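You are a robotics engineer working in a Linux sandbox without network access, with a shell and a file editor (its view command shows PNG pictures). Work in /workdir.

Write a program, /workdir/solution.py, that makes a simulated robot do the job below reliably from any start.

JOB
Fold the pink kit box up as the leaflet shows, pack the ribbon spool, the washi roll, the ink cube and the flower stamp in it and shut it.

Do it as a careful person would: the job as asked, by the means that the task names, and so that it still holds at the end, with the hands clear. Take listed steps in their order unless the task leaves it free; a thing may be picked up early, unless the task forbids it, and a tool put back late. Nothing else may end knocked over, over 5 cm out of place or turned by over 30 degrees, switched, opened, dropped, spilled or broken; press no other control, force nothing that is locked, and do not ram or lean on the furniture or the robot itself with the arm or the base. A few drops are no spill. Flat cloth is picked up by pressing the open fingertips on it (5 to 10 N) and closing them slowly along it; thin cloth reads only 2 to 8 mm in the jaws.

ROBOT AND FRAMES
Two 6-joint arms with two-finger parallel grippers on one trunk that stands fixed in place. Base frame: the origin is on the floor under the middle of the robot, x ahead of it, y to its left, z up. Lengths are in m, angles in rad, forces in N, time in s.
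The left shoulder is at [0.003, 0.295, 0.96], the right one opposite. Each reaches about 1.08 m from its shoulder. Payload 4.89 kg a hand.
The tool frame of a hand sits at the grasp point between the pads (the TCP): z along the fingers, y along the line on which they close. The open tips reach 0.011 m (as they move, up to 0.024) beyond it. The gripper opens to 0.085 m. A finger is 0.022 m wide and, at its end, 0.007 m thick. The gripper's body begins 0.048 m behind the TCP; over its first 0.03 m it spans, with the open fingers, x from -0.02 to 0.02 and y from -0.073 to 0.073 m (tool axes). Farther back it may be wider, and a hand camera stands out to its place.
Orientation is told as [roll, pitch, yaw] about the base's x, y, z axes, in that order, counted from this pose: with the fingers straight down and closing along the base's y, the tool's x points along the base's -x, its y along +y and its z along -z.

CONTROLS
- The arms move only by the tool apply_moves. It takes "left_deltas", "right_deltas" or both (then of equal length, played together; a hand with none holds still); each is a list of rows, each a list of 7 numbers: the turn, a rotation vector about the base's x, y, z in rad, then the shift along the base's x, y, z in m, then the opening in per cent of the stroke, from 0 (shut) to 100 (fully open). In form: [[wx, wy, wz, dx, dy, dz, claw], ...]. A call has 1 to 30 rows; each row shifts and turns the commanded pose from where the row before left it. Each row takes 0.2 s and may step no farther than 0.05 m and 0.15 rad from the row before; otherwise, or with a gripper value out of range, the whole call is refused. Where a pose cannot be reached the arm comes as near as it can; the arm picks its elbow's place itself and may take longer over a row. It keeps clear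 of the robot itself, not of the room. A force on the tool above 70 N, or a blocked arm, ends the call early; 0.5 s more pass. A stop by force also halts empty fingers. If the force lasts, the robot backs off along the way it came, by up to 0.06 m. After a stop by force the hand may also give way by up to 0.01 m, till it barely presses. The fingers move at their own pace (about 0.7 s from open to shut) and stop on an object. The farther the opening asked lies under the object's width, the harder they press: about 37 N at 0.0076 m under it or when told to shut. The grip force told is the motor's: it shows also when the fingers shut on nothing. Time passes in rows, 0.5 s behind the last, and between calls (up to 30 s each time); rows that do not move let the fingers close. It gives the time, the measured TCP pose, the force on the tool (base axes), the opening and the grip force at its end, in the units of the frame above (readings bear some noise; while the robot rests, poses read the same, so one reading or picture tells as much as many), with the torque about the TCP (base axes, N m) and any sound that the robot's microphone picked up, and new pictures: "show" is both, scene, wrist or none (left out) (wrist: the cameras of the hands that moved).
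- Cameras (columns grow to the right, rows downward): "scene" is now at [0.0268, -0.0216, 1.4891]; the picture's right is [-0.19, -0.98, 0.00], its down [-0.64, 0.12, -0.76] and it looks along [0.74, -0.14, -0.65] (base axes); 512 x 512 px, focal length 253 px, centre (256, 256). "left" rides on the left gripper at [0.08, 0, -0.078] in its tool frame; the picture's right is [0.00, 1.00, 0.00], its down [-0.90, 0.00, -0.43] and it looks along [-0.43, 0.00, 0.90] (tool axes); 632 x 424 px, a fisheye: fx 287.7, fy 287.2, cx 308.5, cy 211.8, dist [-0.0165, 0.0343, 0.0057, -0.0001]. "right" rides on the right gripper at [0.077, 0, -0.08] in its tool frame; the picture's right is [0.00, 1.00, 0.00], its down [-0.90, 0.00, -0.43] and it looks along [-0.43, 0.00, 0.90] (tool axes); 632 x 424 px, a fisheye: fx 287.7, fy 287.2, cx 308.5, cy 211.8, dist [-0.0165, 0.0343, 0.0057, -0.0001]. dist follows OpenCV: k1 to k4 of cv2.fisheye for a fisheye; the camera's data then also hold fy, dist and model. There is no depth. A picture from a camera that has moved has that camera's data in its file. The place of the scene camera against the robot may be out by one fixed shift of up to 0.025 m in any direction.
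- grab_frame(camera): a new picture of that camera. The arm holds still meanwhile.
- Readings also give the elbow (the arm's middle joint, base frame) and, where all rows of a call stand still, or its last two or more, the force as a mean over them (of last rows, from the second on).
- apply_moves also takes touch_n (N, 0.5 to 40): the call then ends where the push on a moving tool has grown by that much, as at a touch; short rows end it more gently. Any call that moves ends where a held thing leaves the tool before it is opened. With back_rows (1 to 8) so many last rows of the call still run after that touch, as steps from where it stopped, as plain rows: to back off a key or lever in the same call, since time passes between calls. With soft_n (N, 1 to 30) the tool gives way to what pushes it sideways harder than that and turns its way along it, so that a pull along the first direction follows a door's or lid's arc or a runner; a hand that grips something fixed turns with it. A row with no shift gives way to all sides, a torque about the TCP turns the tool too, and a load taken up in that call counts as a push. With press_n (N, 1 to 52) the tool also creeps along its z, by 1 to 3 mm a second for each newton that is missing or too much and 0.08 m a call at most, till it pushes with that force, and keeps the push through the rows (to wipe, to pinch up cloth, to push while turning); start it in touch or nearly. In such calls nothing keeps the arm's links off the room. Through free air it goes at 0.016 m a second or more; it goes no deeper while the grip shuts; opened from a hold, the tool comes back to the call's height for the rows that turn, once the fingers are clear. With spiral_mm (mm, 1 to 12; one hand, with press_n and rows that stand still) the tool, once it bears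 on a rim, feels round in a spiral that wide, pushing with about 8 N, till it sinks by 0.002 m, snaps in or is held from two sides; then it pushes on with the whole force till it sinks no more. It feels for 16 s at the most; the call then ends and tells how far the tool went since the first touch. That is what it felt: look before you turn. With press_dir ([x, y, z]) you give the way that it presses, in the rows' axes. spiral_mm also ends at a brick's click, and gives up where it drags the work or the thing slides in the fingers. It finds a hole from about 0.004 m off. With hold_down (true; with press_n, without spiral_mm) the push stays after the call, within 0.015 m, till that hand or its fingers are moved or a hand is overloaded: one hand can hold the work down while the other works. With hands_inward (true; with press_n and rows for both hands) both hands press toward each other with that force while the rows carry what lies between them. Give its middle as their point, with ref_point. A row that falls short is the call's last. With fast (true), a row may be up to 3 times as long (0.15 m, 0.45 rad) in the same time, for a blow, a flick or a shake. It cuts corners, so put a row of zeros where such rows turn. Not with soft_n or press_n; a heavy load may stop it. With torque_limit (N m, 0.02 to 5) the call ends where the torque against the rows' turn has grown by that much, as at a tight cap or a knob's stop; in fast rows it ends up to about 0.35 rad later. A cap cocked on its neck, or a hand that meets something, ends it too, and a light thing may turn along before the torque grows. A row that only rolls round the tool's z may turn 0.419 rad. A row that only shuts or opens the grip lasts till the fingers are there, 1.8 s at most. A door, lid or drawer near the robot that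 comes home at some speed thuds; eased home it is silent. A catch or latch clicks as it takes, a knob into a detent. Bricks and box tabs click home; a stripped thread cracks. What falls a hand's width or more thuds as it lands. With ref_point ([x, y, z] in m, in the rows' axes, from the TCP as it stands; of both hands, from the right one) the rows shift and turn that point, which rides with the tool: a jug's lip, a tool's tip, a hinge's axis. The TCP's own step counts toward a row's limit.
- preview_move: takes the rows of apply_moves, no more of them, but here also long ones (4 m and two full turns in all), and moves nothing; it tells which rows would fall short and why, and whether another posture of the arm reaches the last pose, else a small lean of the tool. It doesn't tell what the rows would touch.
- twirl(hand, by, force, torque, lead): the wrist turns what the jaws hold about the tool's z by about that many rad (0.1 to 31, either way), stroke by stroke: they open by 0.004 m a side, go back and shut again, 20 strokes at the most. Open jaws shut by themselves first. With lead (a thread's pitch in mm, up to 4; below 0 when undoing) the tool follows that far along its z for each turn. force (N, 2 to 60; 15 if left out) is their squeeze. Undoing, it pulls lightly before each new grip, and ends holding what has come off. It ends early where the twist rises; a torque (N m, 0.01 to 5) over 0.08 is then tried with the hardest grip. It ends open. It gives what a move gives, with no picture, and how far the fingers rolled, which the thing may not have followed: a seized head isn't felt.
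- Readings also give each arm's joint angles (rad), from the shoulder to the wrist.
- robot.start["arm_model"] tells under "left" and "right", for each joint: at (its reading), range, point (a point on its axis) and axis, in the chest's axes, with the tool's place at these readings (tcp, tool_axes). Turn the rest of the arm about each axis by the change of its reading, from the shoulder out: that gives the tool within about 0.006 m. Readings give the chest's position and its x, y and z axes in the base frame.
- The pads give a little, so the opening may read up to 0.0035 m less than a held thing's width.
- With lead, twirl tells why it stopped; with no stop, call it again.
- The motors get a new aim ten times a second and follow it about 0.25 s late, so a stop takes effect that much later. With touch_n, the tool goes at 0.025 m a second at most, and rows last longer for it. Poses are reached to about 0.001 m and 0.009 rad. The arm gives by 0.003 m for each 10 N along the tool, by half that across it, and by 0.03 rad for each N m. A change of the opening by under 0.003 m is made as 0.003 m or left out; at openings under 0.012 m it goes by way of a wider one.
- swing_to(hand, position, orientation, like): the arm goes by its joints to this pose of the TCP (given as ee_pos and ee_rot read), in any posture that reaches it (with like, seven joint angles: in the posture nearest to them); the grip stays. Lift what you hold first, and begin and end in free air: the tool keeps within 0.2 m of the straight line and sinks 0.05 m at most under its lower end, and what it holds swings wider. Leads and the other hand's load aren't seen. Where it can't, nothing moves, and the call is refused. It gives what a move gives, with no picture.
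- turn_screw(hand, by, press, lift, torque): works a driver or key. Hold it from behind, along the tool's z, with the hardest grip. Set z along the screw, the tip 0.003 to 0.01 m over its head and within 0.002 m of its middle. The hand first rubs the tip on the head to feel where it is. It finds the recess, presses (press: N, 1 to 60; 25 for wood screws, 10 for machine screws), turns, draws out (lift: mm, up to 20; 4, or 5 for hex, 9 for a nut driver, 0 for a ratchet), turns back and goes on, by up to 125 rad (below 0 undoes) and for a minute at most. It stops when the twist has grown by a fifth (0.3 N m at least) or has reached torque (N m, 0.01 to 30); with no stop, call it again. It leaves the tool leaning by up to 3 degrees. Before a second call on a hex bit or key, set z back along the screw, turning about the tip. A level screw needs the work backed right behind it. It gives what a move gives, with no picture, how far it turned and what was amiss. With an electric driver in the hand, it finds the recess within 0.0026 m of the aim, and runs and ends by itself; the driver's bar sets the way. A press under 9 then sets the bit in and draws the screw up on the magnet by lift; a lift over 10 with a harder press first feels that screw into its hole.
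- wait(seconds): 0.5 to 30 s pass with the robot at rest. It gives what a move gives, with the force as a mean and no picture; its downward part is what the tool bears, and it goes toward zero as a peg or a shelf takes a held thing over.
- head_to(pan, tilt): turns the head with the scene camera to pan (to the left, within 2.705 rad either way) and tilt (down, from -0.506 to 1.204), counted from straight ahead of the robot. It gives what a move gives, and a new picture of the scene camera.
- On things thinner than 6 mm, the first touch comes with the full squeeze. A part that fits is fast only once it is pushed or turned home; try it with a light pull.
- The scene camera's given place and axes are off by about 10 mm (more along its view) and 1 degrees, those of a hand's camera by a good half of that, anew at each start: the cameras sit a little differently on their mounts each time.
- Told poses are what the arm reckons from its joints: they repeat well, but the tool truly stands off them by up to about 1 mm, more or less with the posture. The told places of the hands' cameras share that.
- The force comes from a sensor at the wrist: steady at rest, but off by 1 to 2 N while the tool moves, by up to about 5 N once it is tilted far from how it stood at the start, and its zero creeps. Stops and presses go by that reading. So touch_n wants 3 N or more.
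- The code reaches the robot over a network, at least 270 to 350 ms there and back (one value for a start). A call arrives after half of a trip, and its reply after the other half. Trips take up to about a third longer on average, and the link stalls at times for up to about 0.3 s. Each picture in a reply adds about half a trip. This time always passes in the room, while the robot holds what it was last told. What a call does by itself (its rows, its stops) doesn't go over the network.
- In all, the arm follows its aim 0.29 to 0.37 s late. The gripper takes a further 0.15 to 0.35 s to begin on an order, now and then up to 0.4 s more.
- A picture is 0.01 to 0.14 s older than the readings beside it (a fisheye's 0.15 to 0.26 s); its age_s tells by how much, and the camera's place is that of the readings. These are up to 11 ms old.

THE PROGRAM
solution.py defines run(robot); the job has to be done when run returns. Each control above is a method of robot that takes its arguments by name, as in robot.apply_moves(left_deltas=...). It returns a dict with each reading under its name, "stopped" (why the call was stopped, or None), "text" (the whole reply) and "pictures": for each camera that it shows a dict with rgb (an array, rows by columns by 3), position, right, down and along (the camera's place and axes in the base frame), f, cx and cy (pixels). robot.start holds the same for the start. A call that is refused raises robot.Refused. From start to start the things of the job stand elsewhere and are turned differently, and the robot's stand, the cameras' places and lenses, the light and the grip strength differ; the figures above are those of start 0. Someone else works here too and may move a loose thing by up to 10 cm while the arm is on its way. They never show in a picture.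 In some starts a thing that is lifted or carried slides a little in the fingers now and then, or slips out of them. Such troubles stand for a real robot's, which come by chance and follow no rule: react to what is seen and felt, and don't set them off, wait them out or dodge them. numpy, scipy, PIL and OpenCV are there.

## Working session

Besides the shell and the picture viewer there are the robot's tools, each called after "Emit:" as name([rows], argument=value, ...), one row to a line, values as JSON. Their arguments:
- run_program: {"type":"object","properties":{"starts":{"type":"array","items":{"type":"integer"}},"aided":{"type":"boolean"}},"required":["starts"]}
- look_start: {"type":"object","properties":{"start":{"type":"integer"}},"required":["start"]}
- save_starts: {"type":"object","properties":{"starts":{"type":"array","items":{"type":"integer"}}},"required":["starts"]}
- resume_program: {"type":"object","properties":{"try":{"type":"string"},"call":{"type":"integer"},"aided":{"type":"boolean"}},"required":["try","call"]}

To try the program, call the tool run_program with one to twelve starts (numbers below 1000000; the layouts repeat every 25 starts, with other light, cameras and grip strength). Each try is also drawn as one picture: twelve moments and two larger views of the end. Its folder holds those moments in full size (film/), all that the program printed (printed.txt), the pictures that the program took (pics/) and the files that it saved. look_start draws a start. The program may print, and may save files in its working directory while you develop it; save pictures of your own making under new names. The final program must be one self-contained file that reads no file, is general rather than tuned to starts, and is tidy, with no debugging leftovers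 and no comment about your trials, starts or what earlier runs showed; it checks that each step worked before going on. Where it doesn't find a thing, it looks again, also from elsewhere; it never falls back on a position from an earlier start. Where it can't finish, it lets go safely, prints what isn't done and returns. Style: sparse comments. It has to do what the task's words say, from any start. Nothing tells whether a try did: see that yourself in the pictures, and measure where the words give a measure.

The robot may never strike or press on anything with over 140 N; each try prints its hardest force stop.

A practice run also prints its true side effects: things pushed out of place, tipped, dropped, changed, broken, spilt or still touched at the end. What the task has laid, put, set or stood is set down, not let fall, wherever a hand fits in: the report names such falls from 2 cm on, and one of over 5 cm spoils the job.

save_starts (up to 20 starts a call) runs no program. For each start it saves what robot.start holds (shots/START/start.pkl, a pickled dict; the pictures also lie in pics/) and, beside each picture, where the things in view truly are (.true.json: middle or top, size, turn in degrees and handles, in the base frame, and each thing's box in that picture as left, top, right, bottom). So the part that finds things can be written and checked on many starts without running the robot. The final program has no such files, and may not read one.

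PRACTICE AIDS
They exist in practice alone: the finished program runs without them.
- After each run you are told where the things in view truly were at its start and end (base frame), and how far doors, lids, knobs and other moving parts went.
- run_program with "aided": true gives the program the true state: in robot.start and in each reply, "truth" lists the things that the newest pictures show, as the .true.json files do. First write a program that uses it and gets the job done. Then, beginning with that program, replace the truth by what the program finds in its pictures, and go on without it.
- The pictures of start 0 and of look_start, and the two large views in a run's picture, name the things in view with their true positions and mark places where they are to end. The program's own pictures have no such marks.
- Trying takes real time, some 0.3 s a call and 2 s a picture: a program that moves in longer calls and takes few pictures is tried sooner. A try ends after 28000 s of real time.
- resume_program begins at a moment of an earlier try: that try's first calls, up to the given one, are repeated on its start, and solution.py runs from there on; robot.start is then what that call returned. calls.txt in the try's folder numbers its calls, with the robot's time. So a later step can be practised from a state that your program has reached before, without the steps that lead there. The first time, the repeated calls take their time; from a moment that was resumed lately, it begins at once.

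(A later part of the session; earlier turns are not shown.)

```bash
cd /workdir && cat src/40_job.py
```

```text
# ---------------------------------------------------------------- the job

LEVEL = 0.74  # first guess of the table's height
CAMERA, SIGHT = np.array([0.08, 0.0, -0.08]), unit([-0.2, 0.0, 0.98])
Plan = collections.namedtuple("Plan", "room hand work hold")


class Job:
    def __init__(self, robot):
        self.arms = Arms(robot)
        self.mounts = {name: np.zeros(6) for name in MOUNT_PLAY}
        self.stages = job_stages()
        self.box = self.table = self.holder = self.hold = None
        self.items, self.wary, self.outcomes = [], True, [{}]

    # -- getting about

    def clearance(self):
        card = np.unique(np.vstack([self.box.folded(folds).balls() for folds in self.outcomes]).round(4), axis=0)

        def room(balls):
            if self.table is None:
                return gap(balls, card)
            return min(gap(balls, card), self.table.room(balls))

        return room

    def cross(self, hand, goal, margin):
        """Takes a hand through free air to the goal; tells whether there was a way."""
        way = self.arms.route(hand, goal, self.clearance(), self.box.place[2], margin)
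        if way:
            stopped = self.arms.move(hand, way)
            self.arms.aim[hand] = self.arms.measured(hand)[:2] + (goal[2],)
            if stopped:
                raise Setback(stopped)
        return bool(way)

    def park(self, hand):
        way = -towards_arm(hand, self.box.place) @ turn(Z, rad(-15 if hand == "left" else 15))
        point = (shoulder(hand) + 0.46 * way) * [1, 1, 0] + (self.box.place[2] + 0.23) * Z
        _, axes, width = self.arms.aim[hand]
        goals = [(point, attitude(yaw_and_lean(axes)[0] + a), width) for a in (0, 0.6, -0.6)]
        goal = max(goals, key=lambda goal: min(ease(hand, goal), 0.02))
        return np.linalg.norm(point - self.arms.aim[hand][0]) < 0.03 or self.cross(hand, goal, 0.0)

    def travel(self, hand, goal):
        """Like cross, but parks the hands that stand in the way."""
        if self.cross(hand, goal, 0.0 if self.holder else 0.025):
            return
        for idle in (OTHER[hand], hand, OTHER[hand]):
            if idle != self.holder and self.park(idle) and self.cross(hand, goal, 0.0):
                return
        raise Setback(f"no free way for the {hand} hand")

    def go(self, hand, poses, **options):
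        """Runs a hand through poses of the box's frame; tells whether it ended at a touch."""
        stopped = self.arms.move(hand, [self.box.put(pose) for pose in poses], **options)
        if stopped and "touch_n" not in options:
            raise Setback(stopped)
        return bool(stopped)

    def back_off(self):
        """Sets down and lets go whatever the hands have, and draws them back from the table."""
        arms = self.arms
        for hand in sorted(HANDS, key=lambda hand: hand == self.holder):
            if len(arms.load[hand]) and arms.holds(hand):
                arms.move(hand, [shifted(arms.aim[hand], (self.box.place - arms.aim[hand][0]) * Z)], pace=5, touch_n=3)
            arms.load[hand] = NOTHING
            pose = shifted(arms.aim[hand], 0.0, min(arms.aim[hand][2] + 12, 85.0))
            if hand == self.holder:
                self.release()
            elif self.box and pose[0][2] < self.box.place[2] + 0.13:
                exits = [backed(pose, 0.06), shifted(pose, 0.05 * Z), shifted(pose, 0.05 * Z + 0.02 * towards_arm(hand, pose[0]))]
                arms.move(hand, [pose] * 3 + [max(exits, key=lambda exit: min(ease(hand, exit), 0.0))], pace=15)

    # -- looking

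    def picture(self, camera):
        return View(camera, self.arms.call("grab_frame", camera=camera)["pictures"][camera], self.mounts)

    def vantage(self, hand, target, distance, yaw=None, lean=0.0):
        """The cost and pose of a view of the target from above, as near to this yaw and lean as can be."""
        yaw = yaw_and_lean(self.arms.aim[hand][1])[0] if yaw is None else yaw
        clearance = self.clearance()
        choices = itertools.product(rad(range(-180, 180, 20)), np.arange(0, 0.8, 0.15), (0.0, -0.8, 0.8))
        for cost, spin, size, aside in sorted((0.3 * abs(a) + abs(b - lean) + 0.2 * abs(c), a, b, c) for a, b, c in choices):
            axes = attitude(yaw + spin, size * (turn(Z, aside) @ towards_arm(hand, target))[:2])
            pose = target - axes @ (CAMERA + distance * SIGHT), axes, 0.0
            if ease(hand, pose) > 0.01:
                balls = body_balls(hand, *pose)
                if clearance(balls) > 0.015 and (self.holder is None or gap(balls, self.arms.balls(self.holder)) > 0.02):
                    return cost, pose
        return np.inf, None

    def look(self, target, hand=None, distance=0.28, yaw=None, lean=0.0):
        """A picture of the target from a free hand, the given one unless the other has a much better view."""
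        views = [(*self.vantage(free, target, distance, yaw, lean), free) for free in HANDS if free != self.holder]
        cost, pose, hand = min(views, key=lambda view: view[0] - 0.7 * (view[2] == hand))
        if pose is None and self.holder:
            self.release()
            return self.look(target, hand, distance, yaw, lean)
        if pose is None:
            raise Setback("no hand can bring its camera there")
        self.travel(hand, pose)
        return self.picture(hand)

    def find_blank(self):
        for pan in (None, 0.0, 0.6, -0.6):
            if pan is not None:
                for hand in HANDS:
                    self.park(hand)
                self.arms.call("head_to", pan=pan, tilt=0.75)
            view = self.picture("scene")
            ahead = 0.8 * unit(view.axes[:, 2] * [1, 1, 0]) + LEVEL * Z
            score, self.box = search_box(view, Box(ahead, 0), rad(range(0, 360, 6)), 0.55, 0.008)
            if score > 0.05:
                return
        raise Setback("the pink blank is not in sight")

    def feel_level(self, hand):
        spot = self.box.place + 0.05 * towards_arm(hand, self.box.place)
        pose = tip_pose(spot / MM + CARD * Z, yaw_and_lean(self.arms.aim[hand][1])[0])
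        self.travel(hand, shifted(pose, 0.02 * Z))
        self.arms.move(hand, [shifted(pose, 0.008 * Z)], pace=3, touch_n=3) or self.arms.move(
            hand, [shifted(pose, -0.015 * Z)], pace=0.8, touch_n=3)
        self.box.place[2] += (self.arms.measured(hand)[0] - pose[0])[2]
        self.arms.move(hand, [shifted(pose, 0.05 * Z)])

    def survey(self):
        """Finds the blank, calibrates the cameras on it, maps the table and finds the goods."""
        self.find_blank()
        hands = sorted(HANDS, key=lambda hand: -np.linalg.norm(self.box.place - shoulder(hand)))
        middle, views = self.box.world(50 * Y), []
        aside = 0.11 * np.cross(Z, unit(middle * [1, 1, 0]))
        for hand in hands:
            self.park(OTHER[hand])
            ahead = -towards_arm(hand, middle)
            for spin, step, lean in ((-90, 1, 0.0), (0, -1, 0.45), (90, -1, 0.0), (170, 1, 0.3)):
                _, pose = self.vantage(hand, middle + step * aside, 0.32, math.atan2(ahead[1], ahead[0]) + rad(spin), lean)
                self.travel(hand, pose)
                views.append(self.picture(hand))
        _, box = search_box(views[0], self.box, self.box.yaw + rad(np.arange(-9, 10, 1.5)), 0.06, 0.004)
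        self.box, _ = fit_box(views, box, (14, 8, 4), level=0.02, calibrate=True)
        SEEN(self, 'survey0', self.box, [round(discord(view, self.box), 2) for view in views])
        if max(discord(view, self.box) for view in views) > 0.25:
            raise Setback("the pictures of the blank do not agree")
        self.feel_level(hands[1])
        self.park(hands[1])
        views.append(self.picture("scene"))
        self.box, _ = fit_box(views, self.box, (8, 4, 3), calibrate=True)
        self.table = Table(views, self.box)
        SEEN(self, 'survey', self.box, round(self.table.front, 3), round(self.table.back, 3), round(self.table.end, 3))
        self.items = []
        for good in GOODS:
            near = self.box.place + (TRAY_FLOOR + good.height * MM) * Z
            sightings = [spot_good(view, good, near, 0.6, self.table.spans) for view in views]
            self.items.append(Item(good, max(sightings, key=lambda sighting: sighting[0])[1]))

    def locate(self, view):
        """Takes the box's place, and the likeliest outcome of the last step, from a picture; gives the measured folds."""
        box, choices = self.box, self.outcomes
        for search in (False, True):
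            if search:
                yaws = self.box.yaw + rad(range(-60, 61, 3))
                box = max((search_box(view, self.box.folded(choice), yaws, 0.15) for choice in choices), key=lambda found: found[0])[1]
            for _ in range(2):
                believed = self.box.folded(likeliest_folds(view, self.box.moved(box.place, box.yaw), choices))
                box, doubt = fit_box([view], believed.moved(box.place, box.yaw))
            SEEN(self, 'locate %s' % view.name, box, 'doubt %.1f discord %.2f' % (doubt, discord(view, box)), FIT['faults'])
            if doubt < 2.2 and discord(view, box) < 0.15:
                self.box, self.outcomes = believed.moved(box.place, box.yaw), [{}]
                return box.folds

    def inspect(self, focus, hand=None):
        """Looks at the box, from elsewhere again if need be; gives the picture and the measured folds."""
        for distance, yaw in ((0.28, None), (0.33, self.box.yaw), (0.33, self.box.yaw + np.pi / 2), (0.4, None)):
            view = self.look(self.box.world(focus), hand, distance, yaw)
            folds = self.locate(view)
            if folds is not None:
                return view, folds
            self.release()
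            self.park(OTHER[view.name])
            hand = None
        raise Failed("the box cannot be made out in the pictures")

    def confirm(self, hand, play=4.0):
        """Makes sure by a picture from close by that the box has stayed where it was."""
        if self.wary:
            view = self.picture(hand)
            box, doubt = fit_box([view], self.box, shift=0.005)
            SEEN(self, 'confirm %s' % hand, box, 'doubt %.1f apart %.1f discord %.2f' % (doubt, box.apart(self.box), discord(view, box)))
            if box.apart(self.box) > play + doubt or discord(view, box) > 0.35:
                raise Setback("the box has been moved")

    def sight(self, view, item, span):
        """Updates the item's place from a picture, if it shows the item within `span` of it."""
        for _ in range(2):
            score, top = spot_good(view, item.good, item.top, span, self.table.spans)
            if score < item.good.least:
                LOG('   not seen', item.good.name, round(score, 2))
                return False
            inside = np.all(abs(self.box.local(top)[:2]) < [82, 67])
            floor = CARD * MM if inside else TRAY_FLOOR * (self.table.distance(top[None])[0] < 0)
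            item.top, span = np.r_[top[:2], self.box.place[2] + floor + item.good.height * MM], 0.02
        if not item.good.round:
            item.top, item.yaw = square_up(view, item.good, item.top)
        ITEM(self, item, score)
        item.seen = True
        return True

    def find(self, item):
        """Looks for an item where it was last seen, from two sides, then all along the table."""
        middle = self.box.place + (self.table.back / 2 - self.table.depth(self.box.place)) * self.table.inward
        places = [item.top] * 2 + [middle + self.table.along * step for step in (0, -0.2, -0.4, 0.2, 0.4)]
        for place, lean in zip(places, itertools.cycle((0.0, 0.45))):
            item.top = np.r_[place[:2], item.top[2]]
            if self.table.spans(item.top[None])[0]:
                view = self.look(item.top, distance=0.26, lean=lean)
                if self.sight(view, item, 0.25):
                    if np.linalg.norm((item.top - place)[:2]) > 0.06:
                        view = self.look(item.top, view.name, 0.26)
                    for other in self.items:
                        if np.linalg.norm(other.top - item.top) < 0.15:
                            self.sight(view, other, 0.06)
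                    return
        raise Failed(f"the {item.good.name} is not to be found")

    def bare_spots(self):
        """Free spots of the table round the box, the nearest first."""
        spots = np.array([self.box.place + radius * heading(bearing)
                          for radius in (0.17, 0.21, 0.25, 0.3) for bearing in rad(range(0, 360, 20))])
        card = self.box.world(self.box.points() * [1, 1, 0])
        return spots[(self.table.distance(spots) > 0.05) & (self.table.depth(spots) > 0.06) & (cdist(spots, card).min(1) > 0.07)]

    # -- planning

    def ways(self, step, box, margin):
        """The step's works that a hand reaches with the box at this place."""
        for work, hand in itertools.product(step.works, HANDS):
            if self.table.depth(box.world(work.footing)) > 0.008 + margin:
                path = [box.put(pose) for pose in work.path]
                room = path_ease(hand, path, margin)
                if room > 0:
                    yield room, hand, work, path

    def choose(self, step, box, margin=0.003, quick=False):
        """The best pairing of a work with a hold for the other hand; any that will do if `quick`."""
        @functools.cache
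        def stand(hand, index):
            hold = step.holds[index]
            path = [box.put(pose) for pose in hold.path]
            room = path_ease(hand, path, margin) if self.table.depth(box.world(hold.footing)) > 0.015 + margin else -1.0
            balls = body_balls(hand, *path[0]) if room > 0 else None
            return min(room, hold.room, self.table.room(balls) - margin) if room > 0 else room, balls

        best = Plan(-1.0, None, None, None)
        ways = sorted(self.ways(step, box, margin), key=lambda way: way[2].cost - way[0])
        for room, hand, work, path in ways[:6] if quick else ways:
            swept = np.vstack([body_balls(hand, *pose) for pose in path])
            room = min(room, self.table.room(swept) - margin)
            if room > 0 and not step.holds:
                return Plan(room, hand, work, None)
            for index, hold in enumerate(step.holds if room > 0 else []):
                kept = self.holder == OTHER[hand] and hold.key == self.hold.key
                cost = work.cost + (0.0 if kept else 0.005)
                if min(room, hold.room) - cost > best.room:
                    own, balls = stand(OTHER[hand], index)
                    if own > 0 and min(room, own) - cost > best.room:
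                        least = min(room, own, gap(balls, swept) - 0.006)
                        if least > 0 and least - cost > best.room:
                            best = Plan(least - cost, hand, work, hold)
                            if quick:
                                return best
        return best if best.hand else None

    def foresee(self, possible):
        """How many of the coming steps pass the test, before a stage is held up."""
        count = 0
        for stage in self.stages:
            passed = sum(bool(possible(step)) for step in stage)
            count += passed
            if passed < len(stage):
                break
        return count

    def haul_grips(self):
        for side, yaw, slant in itertools.product((-1, 1), rad([90, 270]), (0.0, -0.3, 0.3, -0.55, 0.55)):
            fold = self.box.folds.get(("side", side), 0)
            if fold > 60:
                pose = tip_pose((81.6 * side, -20 * slant, 24), yaw, (0, slant))
                pose = hinged(pose, ("side", side), {("side", side): fold - 90 - 2 * (fold < 85)})
                if gap(tool_balls(*pose[:2], 26), self.box.folded({("side", side): 0}).moved(MIDDLE, 0).balls()) > 0.003:
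                    yield pose

    def haul_way(self, goal, grips, footprint):
        """A hand, its grip on a standing side and the places through which it can slide the box to the goal."""
        start, spin = self.box, wrap(goal.yaw - self.box.yaw)
        shares = np.linspace(0, 1, int(np.linalg.norm(goal.place - start.place) / 0.012 + abs(spin) / 0.06) + 8)
        need = min(0.012, self.table.distance(start.world(footprint)).min() - 0.001)
        for bow, sway, lead in itertools.product((0.0, 0.04, 0.08), (0.0, 0.06, -0.06), (0.0, 0.3, -0.3)):
            places = []
            for share in shares:
                swell = np.sin(np.pi * share)
                place = start.place + (share + lead * swell) * (goal.place - start.place)
                places.append(Box(place + swell * (sway * self.table.along - bow * self.table.inward), start.yaw + (share - lead * swell) * spin))
            if all(self.table.depth(box.place) > 0.05 and self.table.distance(box.world(footprint)).min() >= need for box in places):
                options = [(path_ease(hand, [box.put(grip) for box in places], 0.003) - 0.005 * np.linalg.norm(yaw_and_lean(grip[1])[1]), hand, grip)
                           for hand in HANDS for grip in grips]
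                for room, hand, grip in sorted(options, key=lambda option: -option[0]):
                    if room > -0.5 and min(self.table.room(body_balls(hand, *box.put(grip))) for box in places) > 0.005:
                        return hand, grip, places

    def better_place(self):
        """The haul to a place where as many of the coming steps as possible can be done."""
        table, footprint, grips = self.table, self.box.points()[::2] * [1, 1, 0], list(self.haul_grips())
        edge = self.box.place - table.depth(self.box.place) * table.inward
        square = math.atan2(table.inward[1], table.inward[0])
        goals = []
        for depth, step, spin, half in itertools.product((0.095, 0.115, 0.135, 0.155, 0.18, 0.21), np.arange(-0.3, 0.31, 0.03),
                                                         rad([0, -12, 12, -25, 25, -40, 40]), (0, np.pi)):
            goal = self.box.moved(edge + depth * table.inward + step * table.along, square + spin + half)
            if goal.apart(self.box) > 10 and table.distance(goal.world(footprint)).min() > 0.015:
                hope = self.foresee(lambda step: next(self.ways(step, goal, 0.01), None))
                reach = max(np.linalg.norm(goal.place - shoulder(hand)) for hand in HANDS)
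                goals.append((hope, reach + 0.1 * abs(spin) + 0.04 * abs(wrap(goal.yaw - self.box.yaw)) + 0.1 * abs(step), goal))
        best, most, trials = None, 0, 0
        for hope, _, goal in sorted(goals, key=lambda entry: (-entry[0], entry[1])):
            if hope <= most or trials > 80:
                break
            way = self.haul_way(goal, grips, footprint)
            trials += bool(way)
            count = way and self.foresee(lambda step: self.choose(step, goal, 0.008, quick=True))
            if way and count > most:
                best, most = way, count
        LOG('haul', len(goals), 'goals', trials, 'trials', most, 'of', sum(map(len, self.stages)), best and (best[0], best[2][-1].place.round(3), round(np.degrees(wrap(best[2][-1].yaw))), round(np.degrees(best[2][-1].yaw - self.box.yaw))))
        return best

    # -- working

    def reposition(self):
        """Slides the box by a standing side to where the hands can get at it."""
        self.release()
        way = self.better_place()
        if way is None:
            raise Failed("the hands cannot get at the box")
        hand, grip, places = way
        self.park(OTHER[hand])
        self.travel(hand, self.box.put(backed(grip, 0.05, 26.0)))
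        self.confirm(hand, 7.0)
        self.go(hand, [shifted(grip, 0.0, 26.0)] + [grip] * 6, pace=20)
        REP(self, hand, 'pinched', True)
        self.arms.move(hand, [box.put(shifted(grip, 0.003 * Z)) for box in places] + [places[-1].put(grip)], pace=15, carrying=True)
        REP(self, hand, 'hauled', True)
        pose = shifted(self.arms.aim[hand], 0.0, 26.0)
        reached = min(places, key=lambda box: np.linalg.norm(box.put(grip)[0] - pose[0]) + 0.1 * angle_between(box.put(grip), pose))
        self.box = self.box.moved(reached.place, reached.yaw)
        self.arms.move(hand, [pose] * 4 + [backed(pose, 0.055)], pace=20)
        self.inspect(40 * Y, hand)

    def press_way(self, hand):
        """Down and a little towards the arm, whose give would otherwise drive the tips outward."""
        return unit(-Z - 0.2 * -towards_arm(hand, self.arms.aim[hand][0]))

    def take_hold(self, hand, hold):
        if self.holder == hand and hold.key == self.hold.key:
            return
        self.release()
        pose, hover = hold.path[:2]
        self.travel(hand, self.box.put(hover))
        self.confirm(hand)
        if hold.key[0] == FENCE:
            self.go(hand, [pose], pace=10)
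        else:
            self.go(hand, [shifted(pose, 0.004 * Z)], pace=25)
            self.arms.move(hand, [self.arms.aim[hand]] * 8, press_n=28, hold_down=True, press_dir=self.press_way(hand).tolist())
        self.holder, self.hold = hand, hold
        REP(self, hand, 'hold')
        if hold.key[0] != FENCE and self.arms.force(hand)[2] < 15:
            raise Setback("the card is not held down")
        self.confirm(hand)

    def release(self):
        hand, self.holder = self.holder, None
        if hand and self.hold.key[0] == FENCE:
            self.arms.move(hand, [backed(self.arms.aim[hand], 0.04)], pace=10)
        elif hand:
            self.arms.move(hand, [shifted(self.arms.aim[hand], -0.028 * self.press_way(hand))], pace=14)
            self.arms.aim[hand] = self.arms.measured(hand)[:2] + (0.0,)

    def attempt(self, step, plan):
        """Works one step and looks at what came of it."""
        LOG('== t%.0f' % self.arms.state['time'], step.label, plan.hand, round(plan.room, 4), plan.hold and (plan.hold.key[0], np.round(plan.hold.key[1], 2)))
        before, begun = self.box, False
        try:
            if plan.hold:
                self.take_hold(OTHER[plan.hand], plan.hold)
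            else:
                self.release()
            begun = True
            step.perform(self, plan.hand, plan.work.data)
        except Setback as reason:
            LOG('SETBACK', reason)
            self.back_off()
        self.outcomes = [step.result] + step.mishaps if begun else [{}]
        view, folds = self.inspect(step.focus, plan.hand)
        self.wary = begun or self.box.apart(before) > 2.5
        return begun and step.is_done(self, view, folds)

    def work(self):
        tries = collections.Counter()
        while self.stages:
            CHECKPOINT(self)
            plans = ((step, self.choose(step, self.box)) for step in self.stages[0])
            step, plan = next((pair for pair in plans if pair[1]), (None, None))
            tries[step] += 1
            if tries[step] > (step.attempts if step else 8):
                raise Failed("it went wrong time and again")
            try:
                if step is None:
                    self.reposition()
                elif self.attempt(step, plan):
                    self.stages[0].remove(step)
                    self.stages = [stage for stage in self.stages if stage]
            except Setback as reason:
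                LOG('SETBACK outer', reason)
                self.back_off()
                self.wary = False
                self.inspect(40 * Y)


def run(robot):
    job = Job(robot)
    try:
        for remaining in (2, 1, 0):
            try:
                job.survey()
                break
            except Setback as reason:
                LOG('SETBACK survey', reason)
                if not remaining:
                    raise
                job.back_off()
        job.work()
    except (Failed, Setback, robot.Refused) as reason:
        LOG(traceback.format_exc())
        print(f"Stopped: {reason}. Not done: " + "; ".join(step.label for stage in job.stages for step in stage) + ".")
    with contextlib.suppress(Setback, robot.Refused):
        job.back_off()
        for hand in HANDS:
            job.park(hand)
    END(job)
```

```bash
cd /workdir && cat src/10_kin.py src/20_card.py src/30_motion.py
```

```text
import collections
import contextlib
import functools
import itertools
import math
import re

import cv2
import numpy as np
from scipy import ndimage
from scipy.optimize import least_squares
from scipy.spatial.distance import cdist
from scipy.spatial.transform import Rotation

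X, Y, Z = np.eye(3)
MM = 0.001
HANDS = ("left", "right")
OTHER = {"left": "right", "right": "left"}
DOWN = np.diag([-1.0, 1.0, -1.0])
rad = np.radians


def unit(v):
    v = np.asarray(v, float)
    return v / np.linalg.norm(v)


def turn(axis, angle):
    return cv2.Rodrigues(np.asarray(axis, float) * angle)[0]


def wrap(angle):
    return (angle + np.pi) % (2 * np.pi) - np.pi


def heading(angle):
    return np.array([math.cos(angle), math.sin(angle), 0.0])


def attitude(yaw, lean=(0.0, 0.0)):
    """Tool axes: fingers down, turned by yaw, then the wrist leant along the vector `lean` (rad)."""
    return turn([-lean[1], lean[0], 0.0], 1.0) @ turn(Z, yaw) @ DOWN


def yaw_and_lean(axes):
    up = -axes[:, 2]
    size = np.hypot(up[0], up[1])
    lean = up[:2] / max(size, 1e-9) * np.arctan2(size, up[2])
    level = turn([lean[1], -lean[0], 0.0], 1.0) @ axes
    return np.arctan2(-level[0, 1], level[1, 1]), lean


# ---------------------------------------------------------------- arm and hand model

JOINT_LOW = rad([-170, -95, 2, -66, 10, -175])
JOINT_HIGH = rad([170, 112, 164, 273, 170, 175])
SHOULDER = np.array([0.06, 0.42, 0.96])
UPPER_ARM, FOREARM, SIDE_STEP, WRIST_STEP, HAND_LENGTH = 0.425, 0.392, 0.134, 0.1, 0.242
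# Balls along the links: first and last share of the link, how many, radius.
LINKS = [(0, 1.15, 4, 0.065), (0, 1, 9, 0.05), (-0.2, 1, 5, 0.045), (-0.25, 1, 5, 0.045)]
LINK_MIX = np.array([np.eye(5)[i] * (1 - s) + np.eye(5)[i + 1] * s
                     for i, (a, b, n, _) in enumerate(LINKS) for s in np.linspace(a, b, n)])
LINK_RADII = np.array([radius for _, _, n, radius in LINKS for _ in range(n)])


def arm_posture(hand, point, axes, stretch=0.0):
    """Joint angles, spare reach and the links' landmarks for a tool pose; None if out of reach by over `stretch`."""
    mirror = np.array([1.0, 1.0 if hand == "left" else -1.0, 1.0])
    tool_x, tool_z = axes[:, 0] * mirror, axes[:, 2] * mirror
    wrist = point * mirror - HAND_LENGTH * tool_z - SHOULDER
    radius = math.hypot(wrist[0], wrist[1])
    if radius < 0.25:
        return None
    q1 = -math.atan2(wrist[1], wrist[0]) - math.asin(SIDE_STEP / radius)
    ahead, across = heading(-q1), heading(np.pi / 2 - q1)
    pitch = math.atan2(-tool_z @ ahead, -tool_z[2])
    step = ahead * math.cos(pitch) - Z * math.sin(pitch)
    knuckle = wrist - WRIST_STEP * step
    u, v = knuckle @ ahead, knuckle[2]
    spare = UPPER_ARM + FOREARM - math.hypot(u, v)
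    if spare <= -stretch:
        return None
    q3 = math.acos(min(max((u * u + v * v - UPPER_ARM**2 - FOREARM**2) / (2 * UPPER_ARM * FOREARM), -1), 1))
    q2 = math.atan2(u, v) - math.atan2(FOREARM * math.sin(q3), UPPER_ARM + FOREARM * math.cos(q3))
    q5 = math.acos(min(max(-tool_z @ across, -1), 1))
    q6 = math.atan2(-axes[:, 1] * mirror @ step * mirror[1], -step @ tool_x)
    elbow = UPPER_ARM * (ahead * math.sin(q2) + Z * math.cos(q2))
    marks = np.array([elbow - 0.19 * across, elbow, knuckle + SIDE_STEP * across, knuckle, wrist])
    return np.array([q1, q2, q3, q2 + q3 - pitch, q5, q6]), spare, (marks + SHOULDER) * mirror


def finger_joint(width):
    y = 37.0 - (85.4 - width) / 2
    return 13.2 + y, np.sqrt(57.5**2 - y * y) - 77.5


def tip_depth(width):
    """How far (mm) the fingertips lie beyond the tool point at this opening (mm)."""
    return finger_joint(width)[1] + 44.5


@functools.lru_cache(maxsize=None)
def hand_balls(width):
    """The gripper and its camera as balls (centre, radius) in the tool frame."""
    y, z = finger_joint(width)
    shut = 1 - width / 85.0
    crank = np.array([62.0 - 6.5 * shut**2, -87.6 + 23.8 * shut])
    bars = [((width / 2 + 4, z + 40.5), (width / 2 + 4, z + 11), 7, 4, 6),
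            ((width / 2 + 8, z + 35), (y + 14, z), 4, 6, 5), ((y + 18, z - 6.5), crank, 6, 7, 5),
            ((y, z), (13.2, -77.5), 12, 7, 5), (crank, (30.6, -83.5), 6, 7, 3)]
    balls = [(sx * x, sy * b, c, r) for a, e, x, r, n in bars for b, c in np.linspace(a, e, n)
             for sx in (-1, 1) for sy in (-1, 1)]
    balls += [(0, 0, -68, 22), (78, 0, -84, 21), (52, 0, -90, 14), (-44, 0, -84, 17)]
    return np.array(balls + [(0, 0, z, 41) for z in np.linspace(-266, -82, 8)]) * MM


def carried(balls, point, axes):
    return np.hstack([balls[:, :3] @ axes.T + point, balls[:, 3:]])


def tool_balls(point, axes, width):
    return carried(hand_balls(round(width)), point, axes)


def body_balls(hand, point, axes, width, stretch=0.0):
    marks = arm_posture(hand, point, axes, stretch)[2]
    return np.vstack([np.hstack([LINK_MIX @ marks, LINK_RADII[:, None]]), tool_balls(point, axes, width)])


def gap(a, b, beyond=0.03):
    """The least distance between two sets of balls, or `beyond` if it is larger."""
    for _ in range(2):
        low, high = (b[:, :3] - b[:, 3:]).min(0) - beyond, (b[:, :3] + b[:, 3:]).max(0) + beyond
        a, b = b, a[((a[:, :3] + a[:, 3:] > low) & (a[:, :3] - a[:, 3:] < high)).all(1)]
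        if not len(b):
            return beyond
    return min(beyond, (cdist(a[:, :3], b[:, :3]) - a[:, 3:] - b[:, 3]).min())


# ---------------------------------------------------------------- the kit box (mm; x to a side, y to the lid)

CARD = 2.8
HALF = CARD / 2
WALL = 48.2


def both(half):
    return half + [(-x, y) for x, y in reversed(half)]


def flipped(side, outline):
    return [(side * x, y) for x, y in outline]


# name: (parent, a point of its crease, the way it lies out from the crease, flat outline)
PANELS = {
    "base": (None, (0, 0), Y, both([(81.6, -66.6), (81.6, 66.6)])),
    "front": ("base", (0, -66.6), -Y, both([(83, -114.9), (83, -66.6)])),
    "top": ("front", (0, -114.9), -Y, both([(78, -121.6), (78, -114.9)])),
    "inner": ("top", (0, -121.6), -Y, both([(77, -169), (77, -121.6)])),
    "back": ("base", (0, 66.6), Y, both([(82.5, 66.6), (82.5, 114.7)])),
    "lid": ("back", (0, 114.7), Y, both([(77, 114.7), (77, 237.6)])),
    "flap": ("lid", (0, 237.6), Y, both([(73, 237.6), (61, 277.5)])),
}
for _s in (-1, 1):
    PANELS["side", _s] = ("base", (81.6 * _s, 0), X * _s,
                          flipped(_s, [(81.6, -63.4), (129.8, -63.4), (129.8, 63.4), (81.6, 63.4)]))
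    PANELS["front ear", _s] = (("side", _s), (0, -63.4), -Y,
                               flipped(_s, [(84, -63.4), (84, -124.5), (116, -124.5), (128, -111), (128, -63.4)]))
    PANELS["back ear", _s] = (("side", _s), (0, 63.4), Y,
                              flipped(_s, [(84, 63.4), (84, 118), (116, 118), (128, 105), (128, 63.4)]))
    PANELS["tab", _s] = ("inner", (0, -169), -Y, flipped(_s, [(27, -169), (28, -172), (61, -172), (62, -169)]))
    PANELS["wing", _s] = ("lid", (77 * _s, 0), X * _s,
                          flipped(_s, [(77, 120), (95, 128), (110, 148), (117, 167), (117, 217), (77, 230)]))


def panel_frames(folds):
    """Rotation and shift that take each panel from the flat blank to its folded place."""
    frames = {"base": (np.eye(3), np.zeros(3))}
    for name, (parent, (x, y), out, _) in list(PANELS.items())[1:]:
        crease = np.array([x, y, HALF])
        fold = turn(np.cross(out, Z), rad(folds.get(name, 0.0)))
        rotation, shift = frames[parent]
        frames[name] = rotation @ fold, rotation @ (crease - fold @ crease) + shift
    return frames


def panel_grid(outline, pitch=9.0):
    corners = np.array(outline, np.float32)
    low, high = corners.min(0), corners.max(0)
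    xs, ys = (np.linspace(a, b, int((b - a) / pitch) + 2) for a, b in zip(low, high))
    return np.array([(x, y, HALF) for x in xs for y in ys
                     if cv2.pointPolygonTest(corners, (float(x), float(y)), True) > -2])


GRIDS = {name: panel_grid(panel[3]) for name, panel in PANELS.items()}


def panel_sides(outline):
    """The outline's sides: first corner, last corner and outward normal of each."""
    first = np.array(outline, float)
    last = np.roll(first, -1, axis=0)
    normals = (last - first)[:, ::-1] * [1, -1] / np.linalg.norm(last - first, axis=1)[:, None]
    return first, last, normals * np.sign(np.sum(normals * (first - first.mean(0)), axis=1))[:, None]


def panel_rim(outline, pitch=5.0):
    return np.array([(*(a + (b - a) * s / length), *normal) for a, b, normal in zip(*panel_sides(outline))
                     for length in [np.linalg.norm(b - a)] for s in np.arange(3, length - 2.5, pitch)])


SIDES = {name: panel_sides(panel[3]) for name, panel in PANELS.items()}
RIMS = {name: panel_rim(panel[3]) for name, panel in PANELS.items()}


class Box:
    """Where the box stands and how far (degrees) each crease is believed to be folded."""

    def __init__(self, place, yaw, folds=()):
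        self.place, self.yaw, self.folds = np.array(place, float), float(yaw), dict(folds)
        self.axes = turn(Z, self.yaw)

    def folded(self, changes):
        return Box(self.place, self.yaw, {**self.folds, **changes})

    def moved(self, place, yaw):
        return Box(place, yaw, self.folds)

    def way(self, step):
        return np.asarray(step, float) @ self.axes.T * MM

    def world(self, points):
        return self.way(points) + self.place

    def local(self, points):
        return (np.asarray(points) - self.place) @ self.axes / MM

    def apart(self, other):
        """By how much (mm) the two places differ at the base's corners."""
        corners = [(x, y, 0) for x, y in PANELS["base"][3]]
        return np.linalg.norm((self.world(corners) - other.world(corners))[:, :2], axis=1).max() / MM

    def put(self, pose):
        """Takes a tool pose from the box's frame to the base frame."""
        return self.place + self.axes @ pose[0], self.axes @ pose[1], pose[2]

    def points(self):
        return np.vstack([GRIDS[name] @ rotation.T + shift for name, (rotation, shift) in panel_frames(self.folds).items()])

    def balls(self):
        """The panels that stand off the table, as small balls."""
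        points = self.points()
        points = np.vstack([points[points[:, 2] > 6], [0, 0, -1000]])
        return np.c_[self.world(points), np.full(len(points), 2 * MM)]

    def hides(self, eye, rays, margin=0.0):
        """Which rays from the eye meet the card."""
        met = np.zeros(len(rays), bool)
        for name, (rotation, shift) in panel_frames(self.folds).items():
            start, ways = (self.local(eye) - shift) @ rotation, rays @ self.axes @ rotation
            for level in (0.0, CARD):
                far = (level - start[2]) / np.where(abs(ways[:, 2]) < 1e-9, 1e-9, ways[:, 2])
                first, _, normals = SIDES[name]
                out = (start[:2] + far[:, None] * ways[:, :2]) @ normals.T - np.sum(first * normals, axis=1)
                met |= (far > 0) & (out.max(1) < margin)
        return met

# ---------------------------------------------------------------- moving the hands

NOTHING = np.zeros((0, 4))


class Failed(Exception):
    """The job cannot go on."""


class Setback(Exception):
    """A step has to be broken off and begun again."""


def between(a, b, share):
    spin = Rotation.from_matrix(b[1] @ a[1].T).as_rotvec()
    return a[0] + share * (b[0] - a[0]), turn(spin, share) @ a[1], b[2]


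def angle_between(a, b):
    return math.acos(min(max((np.sum(a[1] * b[1]) - 1) / 2, -1), 1))


def shifted(pose, step, width=None):
    return pose[0] + step, pose[1], pose[2] if width is None else width


def backed(pose, distance, width=None):
    return shifted(pose, -distance * pose[1][:, 2], width)


def shoulder(hand):
    return SHOULDER * [1, 1 if hand == "left" else -1, 1]


def towards_arm(hand, point):
    return unit((shoulder(hand) - point) * [1, 1, 0])


def ease(hand, pose):
    """Room left to the arm's limits, scaled like a clearance in m; negative when out of reach."""
    posture = arm_posture(hand, pose[0], pose[1])
    if posture is None:
        return -1.0
    joints, spare, _ = posture
    return min(1.5 * (spare - 0.003), 0.15 * min((joints - JOINT_LOW).min(), (JOINT_HIGH - joints).min()) - 0.006)


def path_ease(hand, poses, least=0.0):
    """The least ease along the poses; -1 if it falls below `least` or the wrist would have to unwind."""
    worst = 0.02
    for pose in poses:
        worst = min(worst, ease(hand, pose))
        if worst < least:
            return -1.0
    rolls = [arm_posture(hand, *pose[:2])[0][5] for pose in poses]
    return worst if np.all(np.abs(np.diff(rolls)) < np.pi) else -1.0


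class Arms:
    def __init__(self, robot):
        self.robot = robot
        self.state = dict(robot.start)
        self.aim = {hand: self.measured(hand) for hand in HANDS}
        self.load = {hand: NOTHING for hand in HANDS}
        self.clicks = 0

    def call(self, name, **arguments):
        reply = getattr(self.robot, name)(**arguments)
        self.state.update(reply)
        self.clicks += "".join(re.findall("heard:.*", reply["text"])).count("click")
        return reply

    def measured(self, hand):
        axes = Rotation.from_euler("xyz", self.state[hand + "_ee_rot"]).as_matrix() @ DOWN
        return np.array(self.state[hand + "_ee_pos"]), axes, min(self.opening(hand), 85.0)

    def opening(self, hand):
        return self.state[hand + "_gripper_width"] / MM

    def force(self, hand):
        return np.array(self.state[hand + "_wrist_force"])

    def holds(self, hand):
        return self.state[hand + "_finger_force"] > 8 and self.opening(hand) > self.aim[hand][2] + 0.5

    def balls(self, hand):
        return body_balls(hand, *self.aim[hand], np.inf)

    def steps(self, hand, way, pace):
        """Cuts a list of poses into steps of at most `pace` mm."""
        poses = []
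        for a, b in zip([self.aim[hand]] + list(way), way):
            count = int(np.ceil(max(np.linalg.norm(b[0] - a[0]) / MM / pace, angle_between(a, b) / 0.13, 1e-3)))
            poses += [between(a, b, (i + 1) / count) for i in range(count)]
        return poses

    def rows(self, hand, poses):
        return [[*Rotation.from_matrix(b[1] @ a[1].T).as_rotvec().tolist(), *(b[0] - a[0]).tolist(),
                 float(np.clip(b[2] / 0.85, 0, 100))] for a, b in zip([self.aim[hand]] + poses, poses)]

    def move(self, hand, way, pace=45.0, show="none", carrying=False, **options):
        """Runs one hand through the poses; gives the reason if it was stopped on the way."""
        poses = self.steps(hand, way, pace)
        while poses:
            batch, poses = poses[:30], poses[30:]
            stopped = self.call("apply_moves", **{hand + "_deltas": self.rows(hand, batch)},
                                show="none" if poses else show, **options)["stopped"]
            self.aim[hand] = batch[-1]
            if stopped or "press_n" in options:
                self.aim[hand] = self.measured(hand)[:2] + (batch[-1][2],)
            if stopped and "left the tool" in stopped and not (carrying or len(self.load[hand])):
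                row = int(re.search(r"row (\d+)", stopped).group(1))
                poses = self.steps(hand, batch[min(row, len(batch) - 1):] + poses, pace)
            elif stopped:
                return stopped

    def move_both(self, goals):
        stopped = self.call("apply_moves", show="none",
                            **{hand + "_deltas": self.rows(hand, [goal]) for hand, goal in goals.items()})["stopped"]
        for hand, goal in goals.items():
            self.aim[hand] = self.measured(hand)[:2] + (goal[2],) if stopped else goal
        return stopped

    def route(self, hand, goal, clearance, floor, margin):
        """A way through free air: out of the present pose, across, and into the goal."""
        start, other = self.aim[hand], self.balls(OTHER[hand])
        if gap(body_balls(hand, *goal), other) < margin:
            return None
        (yaw0, lean0), (yaw1, lean1) = yaw_and_lean(start[1]), yaw_and_lean(goal[1])
        roll = arm_posture(hand, *goal[:2])[0][5] - arm_posture(hand, *start[:2], np.inf)[0][5]
        roll *= 1 if hand == "left" else -1
        spin = roll + wrap(yaw1 - yaw0 - roll)

        def room(pose):
            balls = np.vstack([body_balls(hand, *pose, np.inf), carried(self.load[hand], *pose[:2])])
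            return min(gap(balls, other) - margin, clearance(balls))

        tight = [(pose, min(room(pose), 0.012) - 0.003) for pose in (start, goal)]

        def slack(pose):
            if ease(hand, pose) < -0.002:
                return -1.0
            return room(pose) - min(near + 0.15 * np.linalg.norm(pose[0] - end[0]) for end, near in tight + [(pose, 0.012)])

        inward, aside = towards_arm(hand, (start[0] + goal[0]) / 2), Y * np.sign(shoulder(hand)[1])
        bows = (0 * inward, 0.08 * inward, 0.18 * inward, 0.1 * aside)
        best, best_slack = None, -0.01
        for bow, height, axial in itertools.product(bows, (0.06, 0.085, 0.12, 0.18, 0.25), (False, True)):
            ends = []
            for point, axes, _ in (start, goal):
                up = -axes[:, 2] if axial else Z
                ends.append(point + up * max(floor + height - point[2], 0) / max(up[2], 0.5))
            count = int(max(np.linalg.norm(ends[1] - ends[0]) + 2 * np.linalg.norm(bow), 0.01) / 0.04 + 1)
            count = max(count, int(np.hypot(spin, np.linalg.norm(lean1 - lean0)) / 0.125) + 1)
            way = [(ends[0] + s * (ends[1] - ends[0]) + bow * np.sin(np.pi * s),
                    attitude(yaw0 + s * spin, lean0 + s * (lean1 - lean0)), goal[2] if s else start[2])
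                   for s in np.linspace(0, 1, count + 1)] + [goal]
            probes = [between(start, way[0], s) for s in (0.25, 0.5, 0.75)] + way[:-1]
            probes += [between(way[-2], goal, s) for s in (0.25, 0.5, 0.75)]
            least = 1.0
            for pose in probes:
                least = min(least, slack(pose))
                if least <= best_slack:
                    break
            if least >= 0:
                return way
            if least > best_slack:
                best, best_slack = way, least
        return best
```

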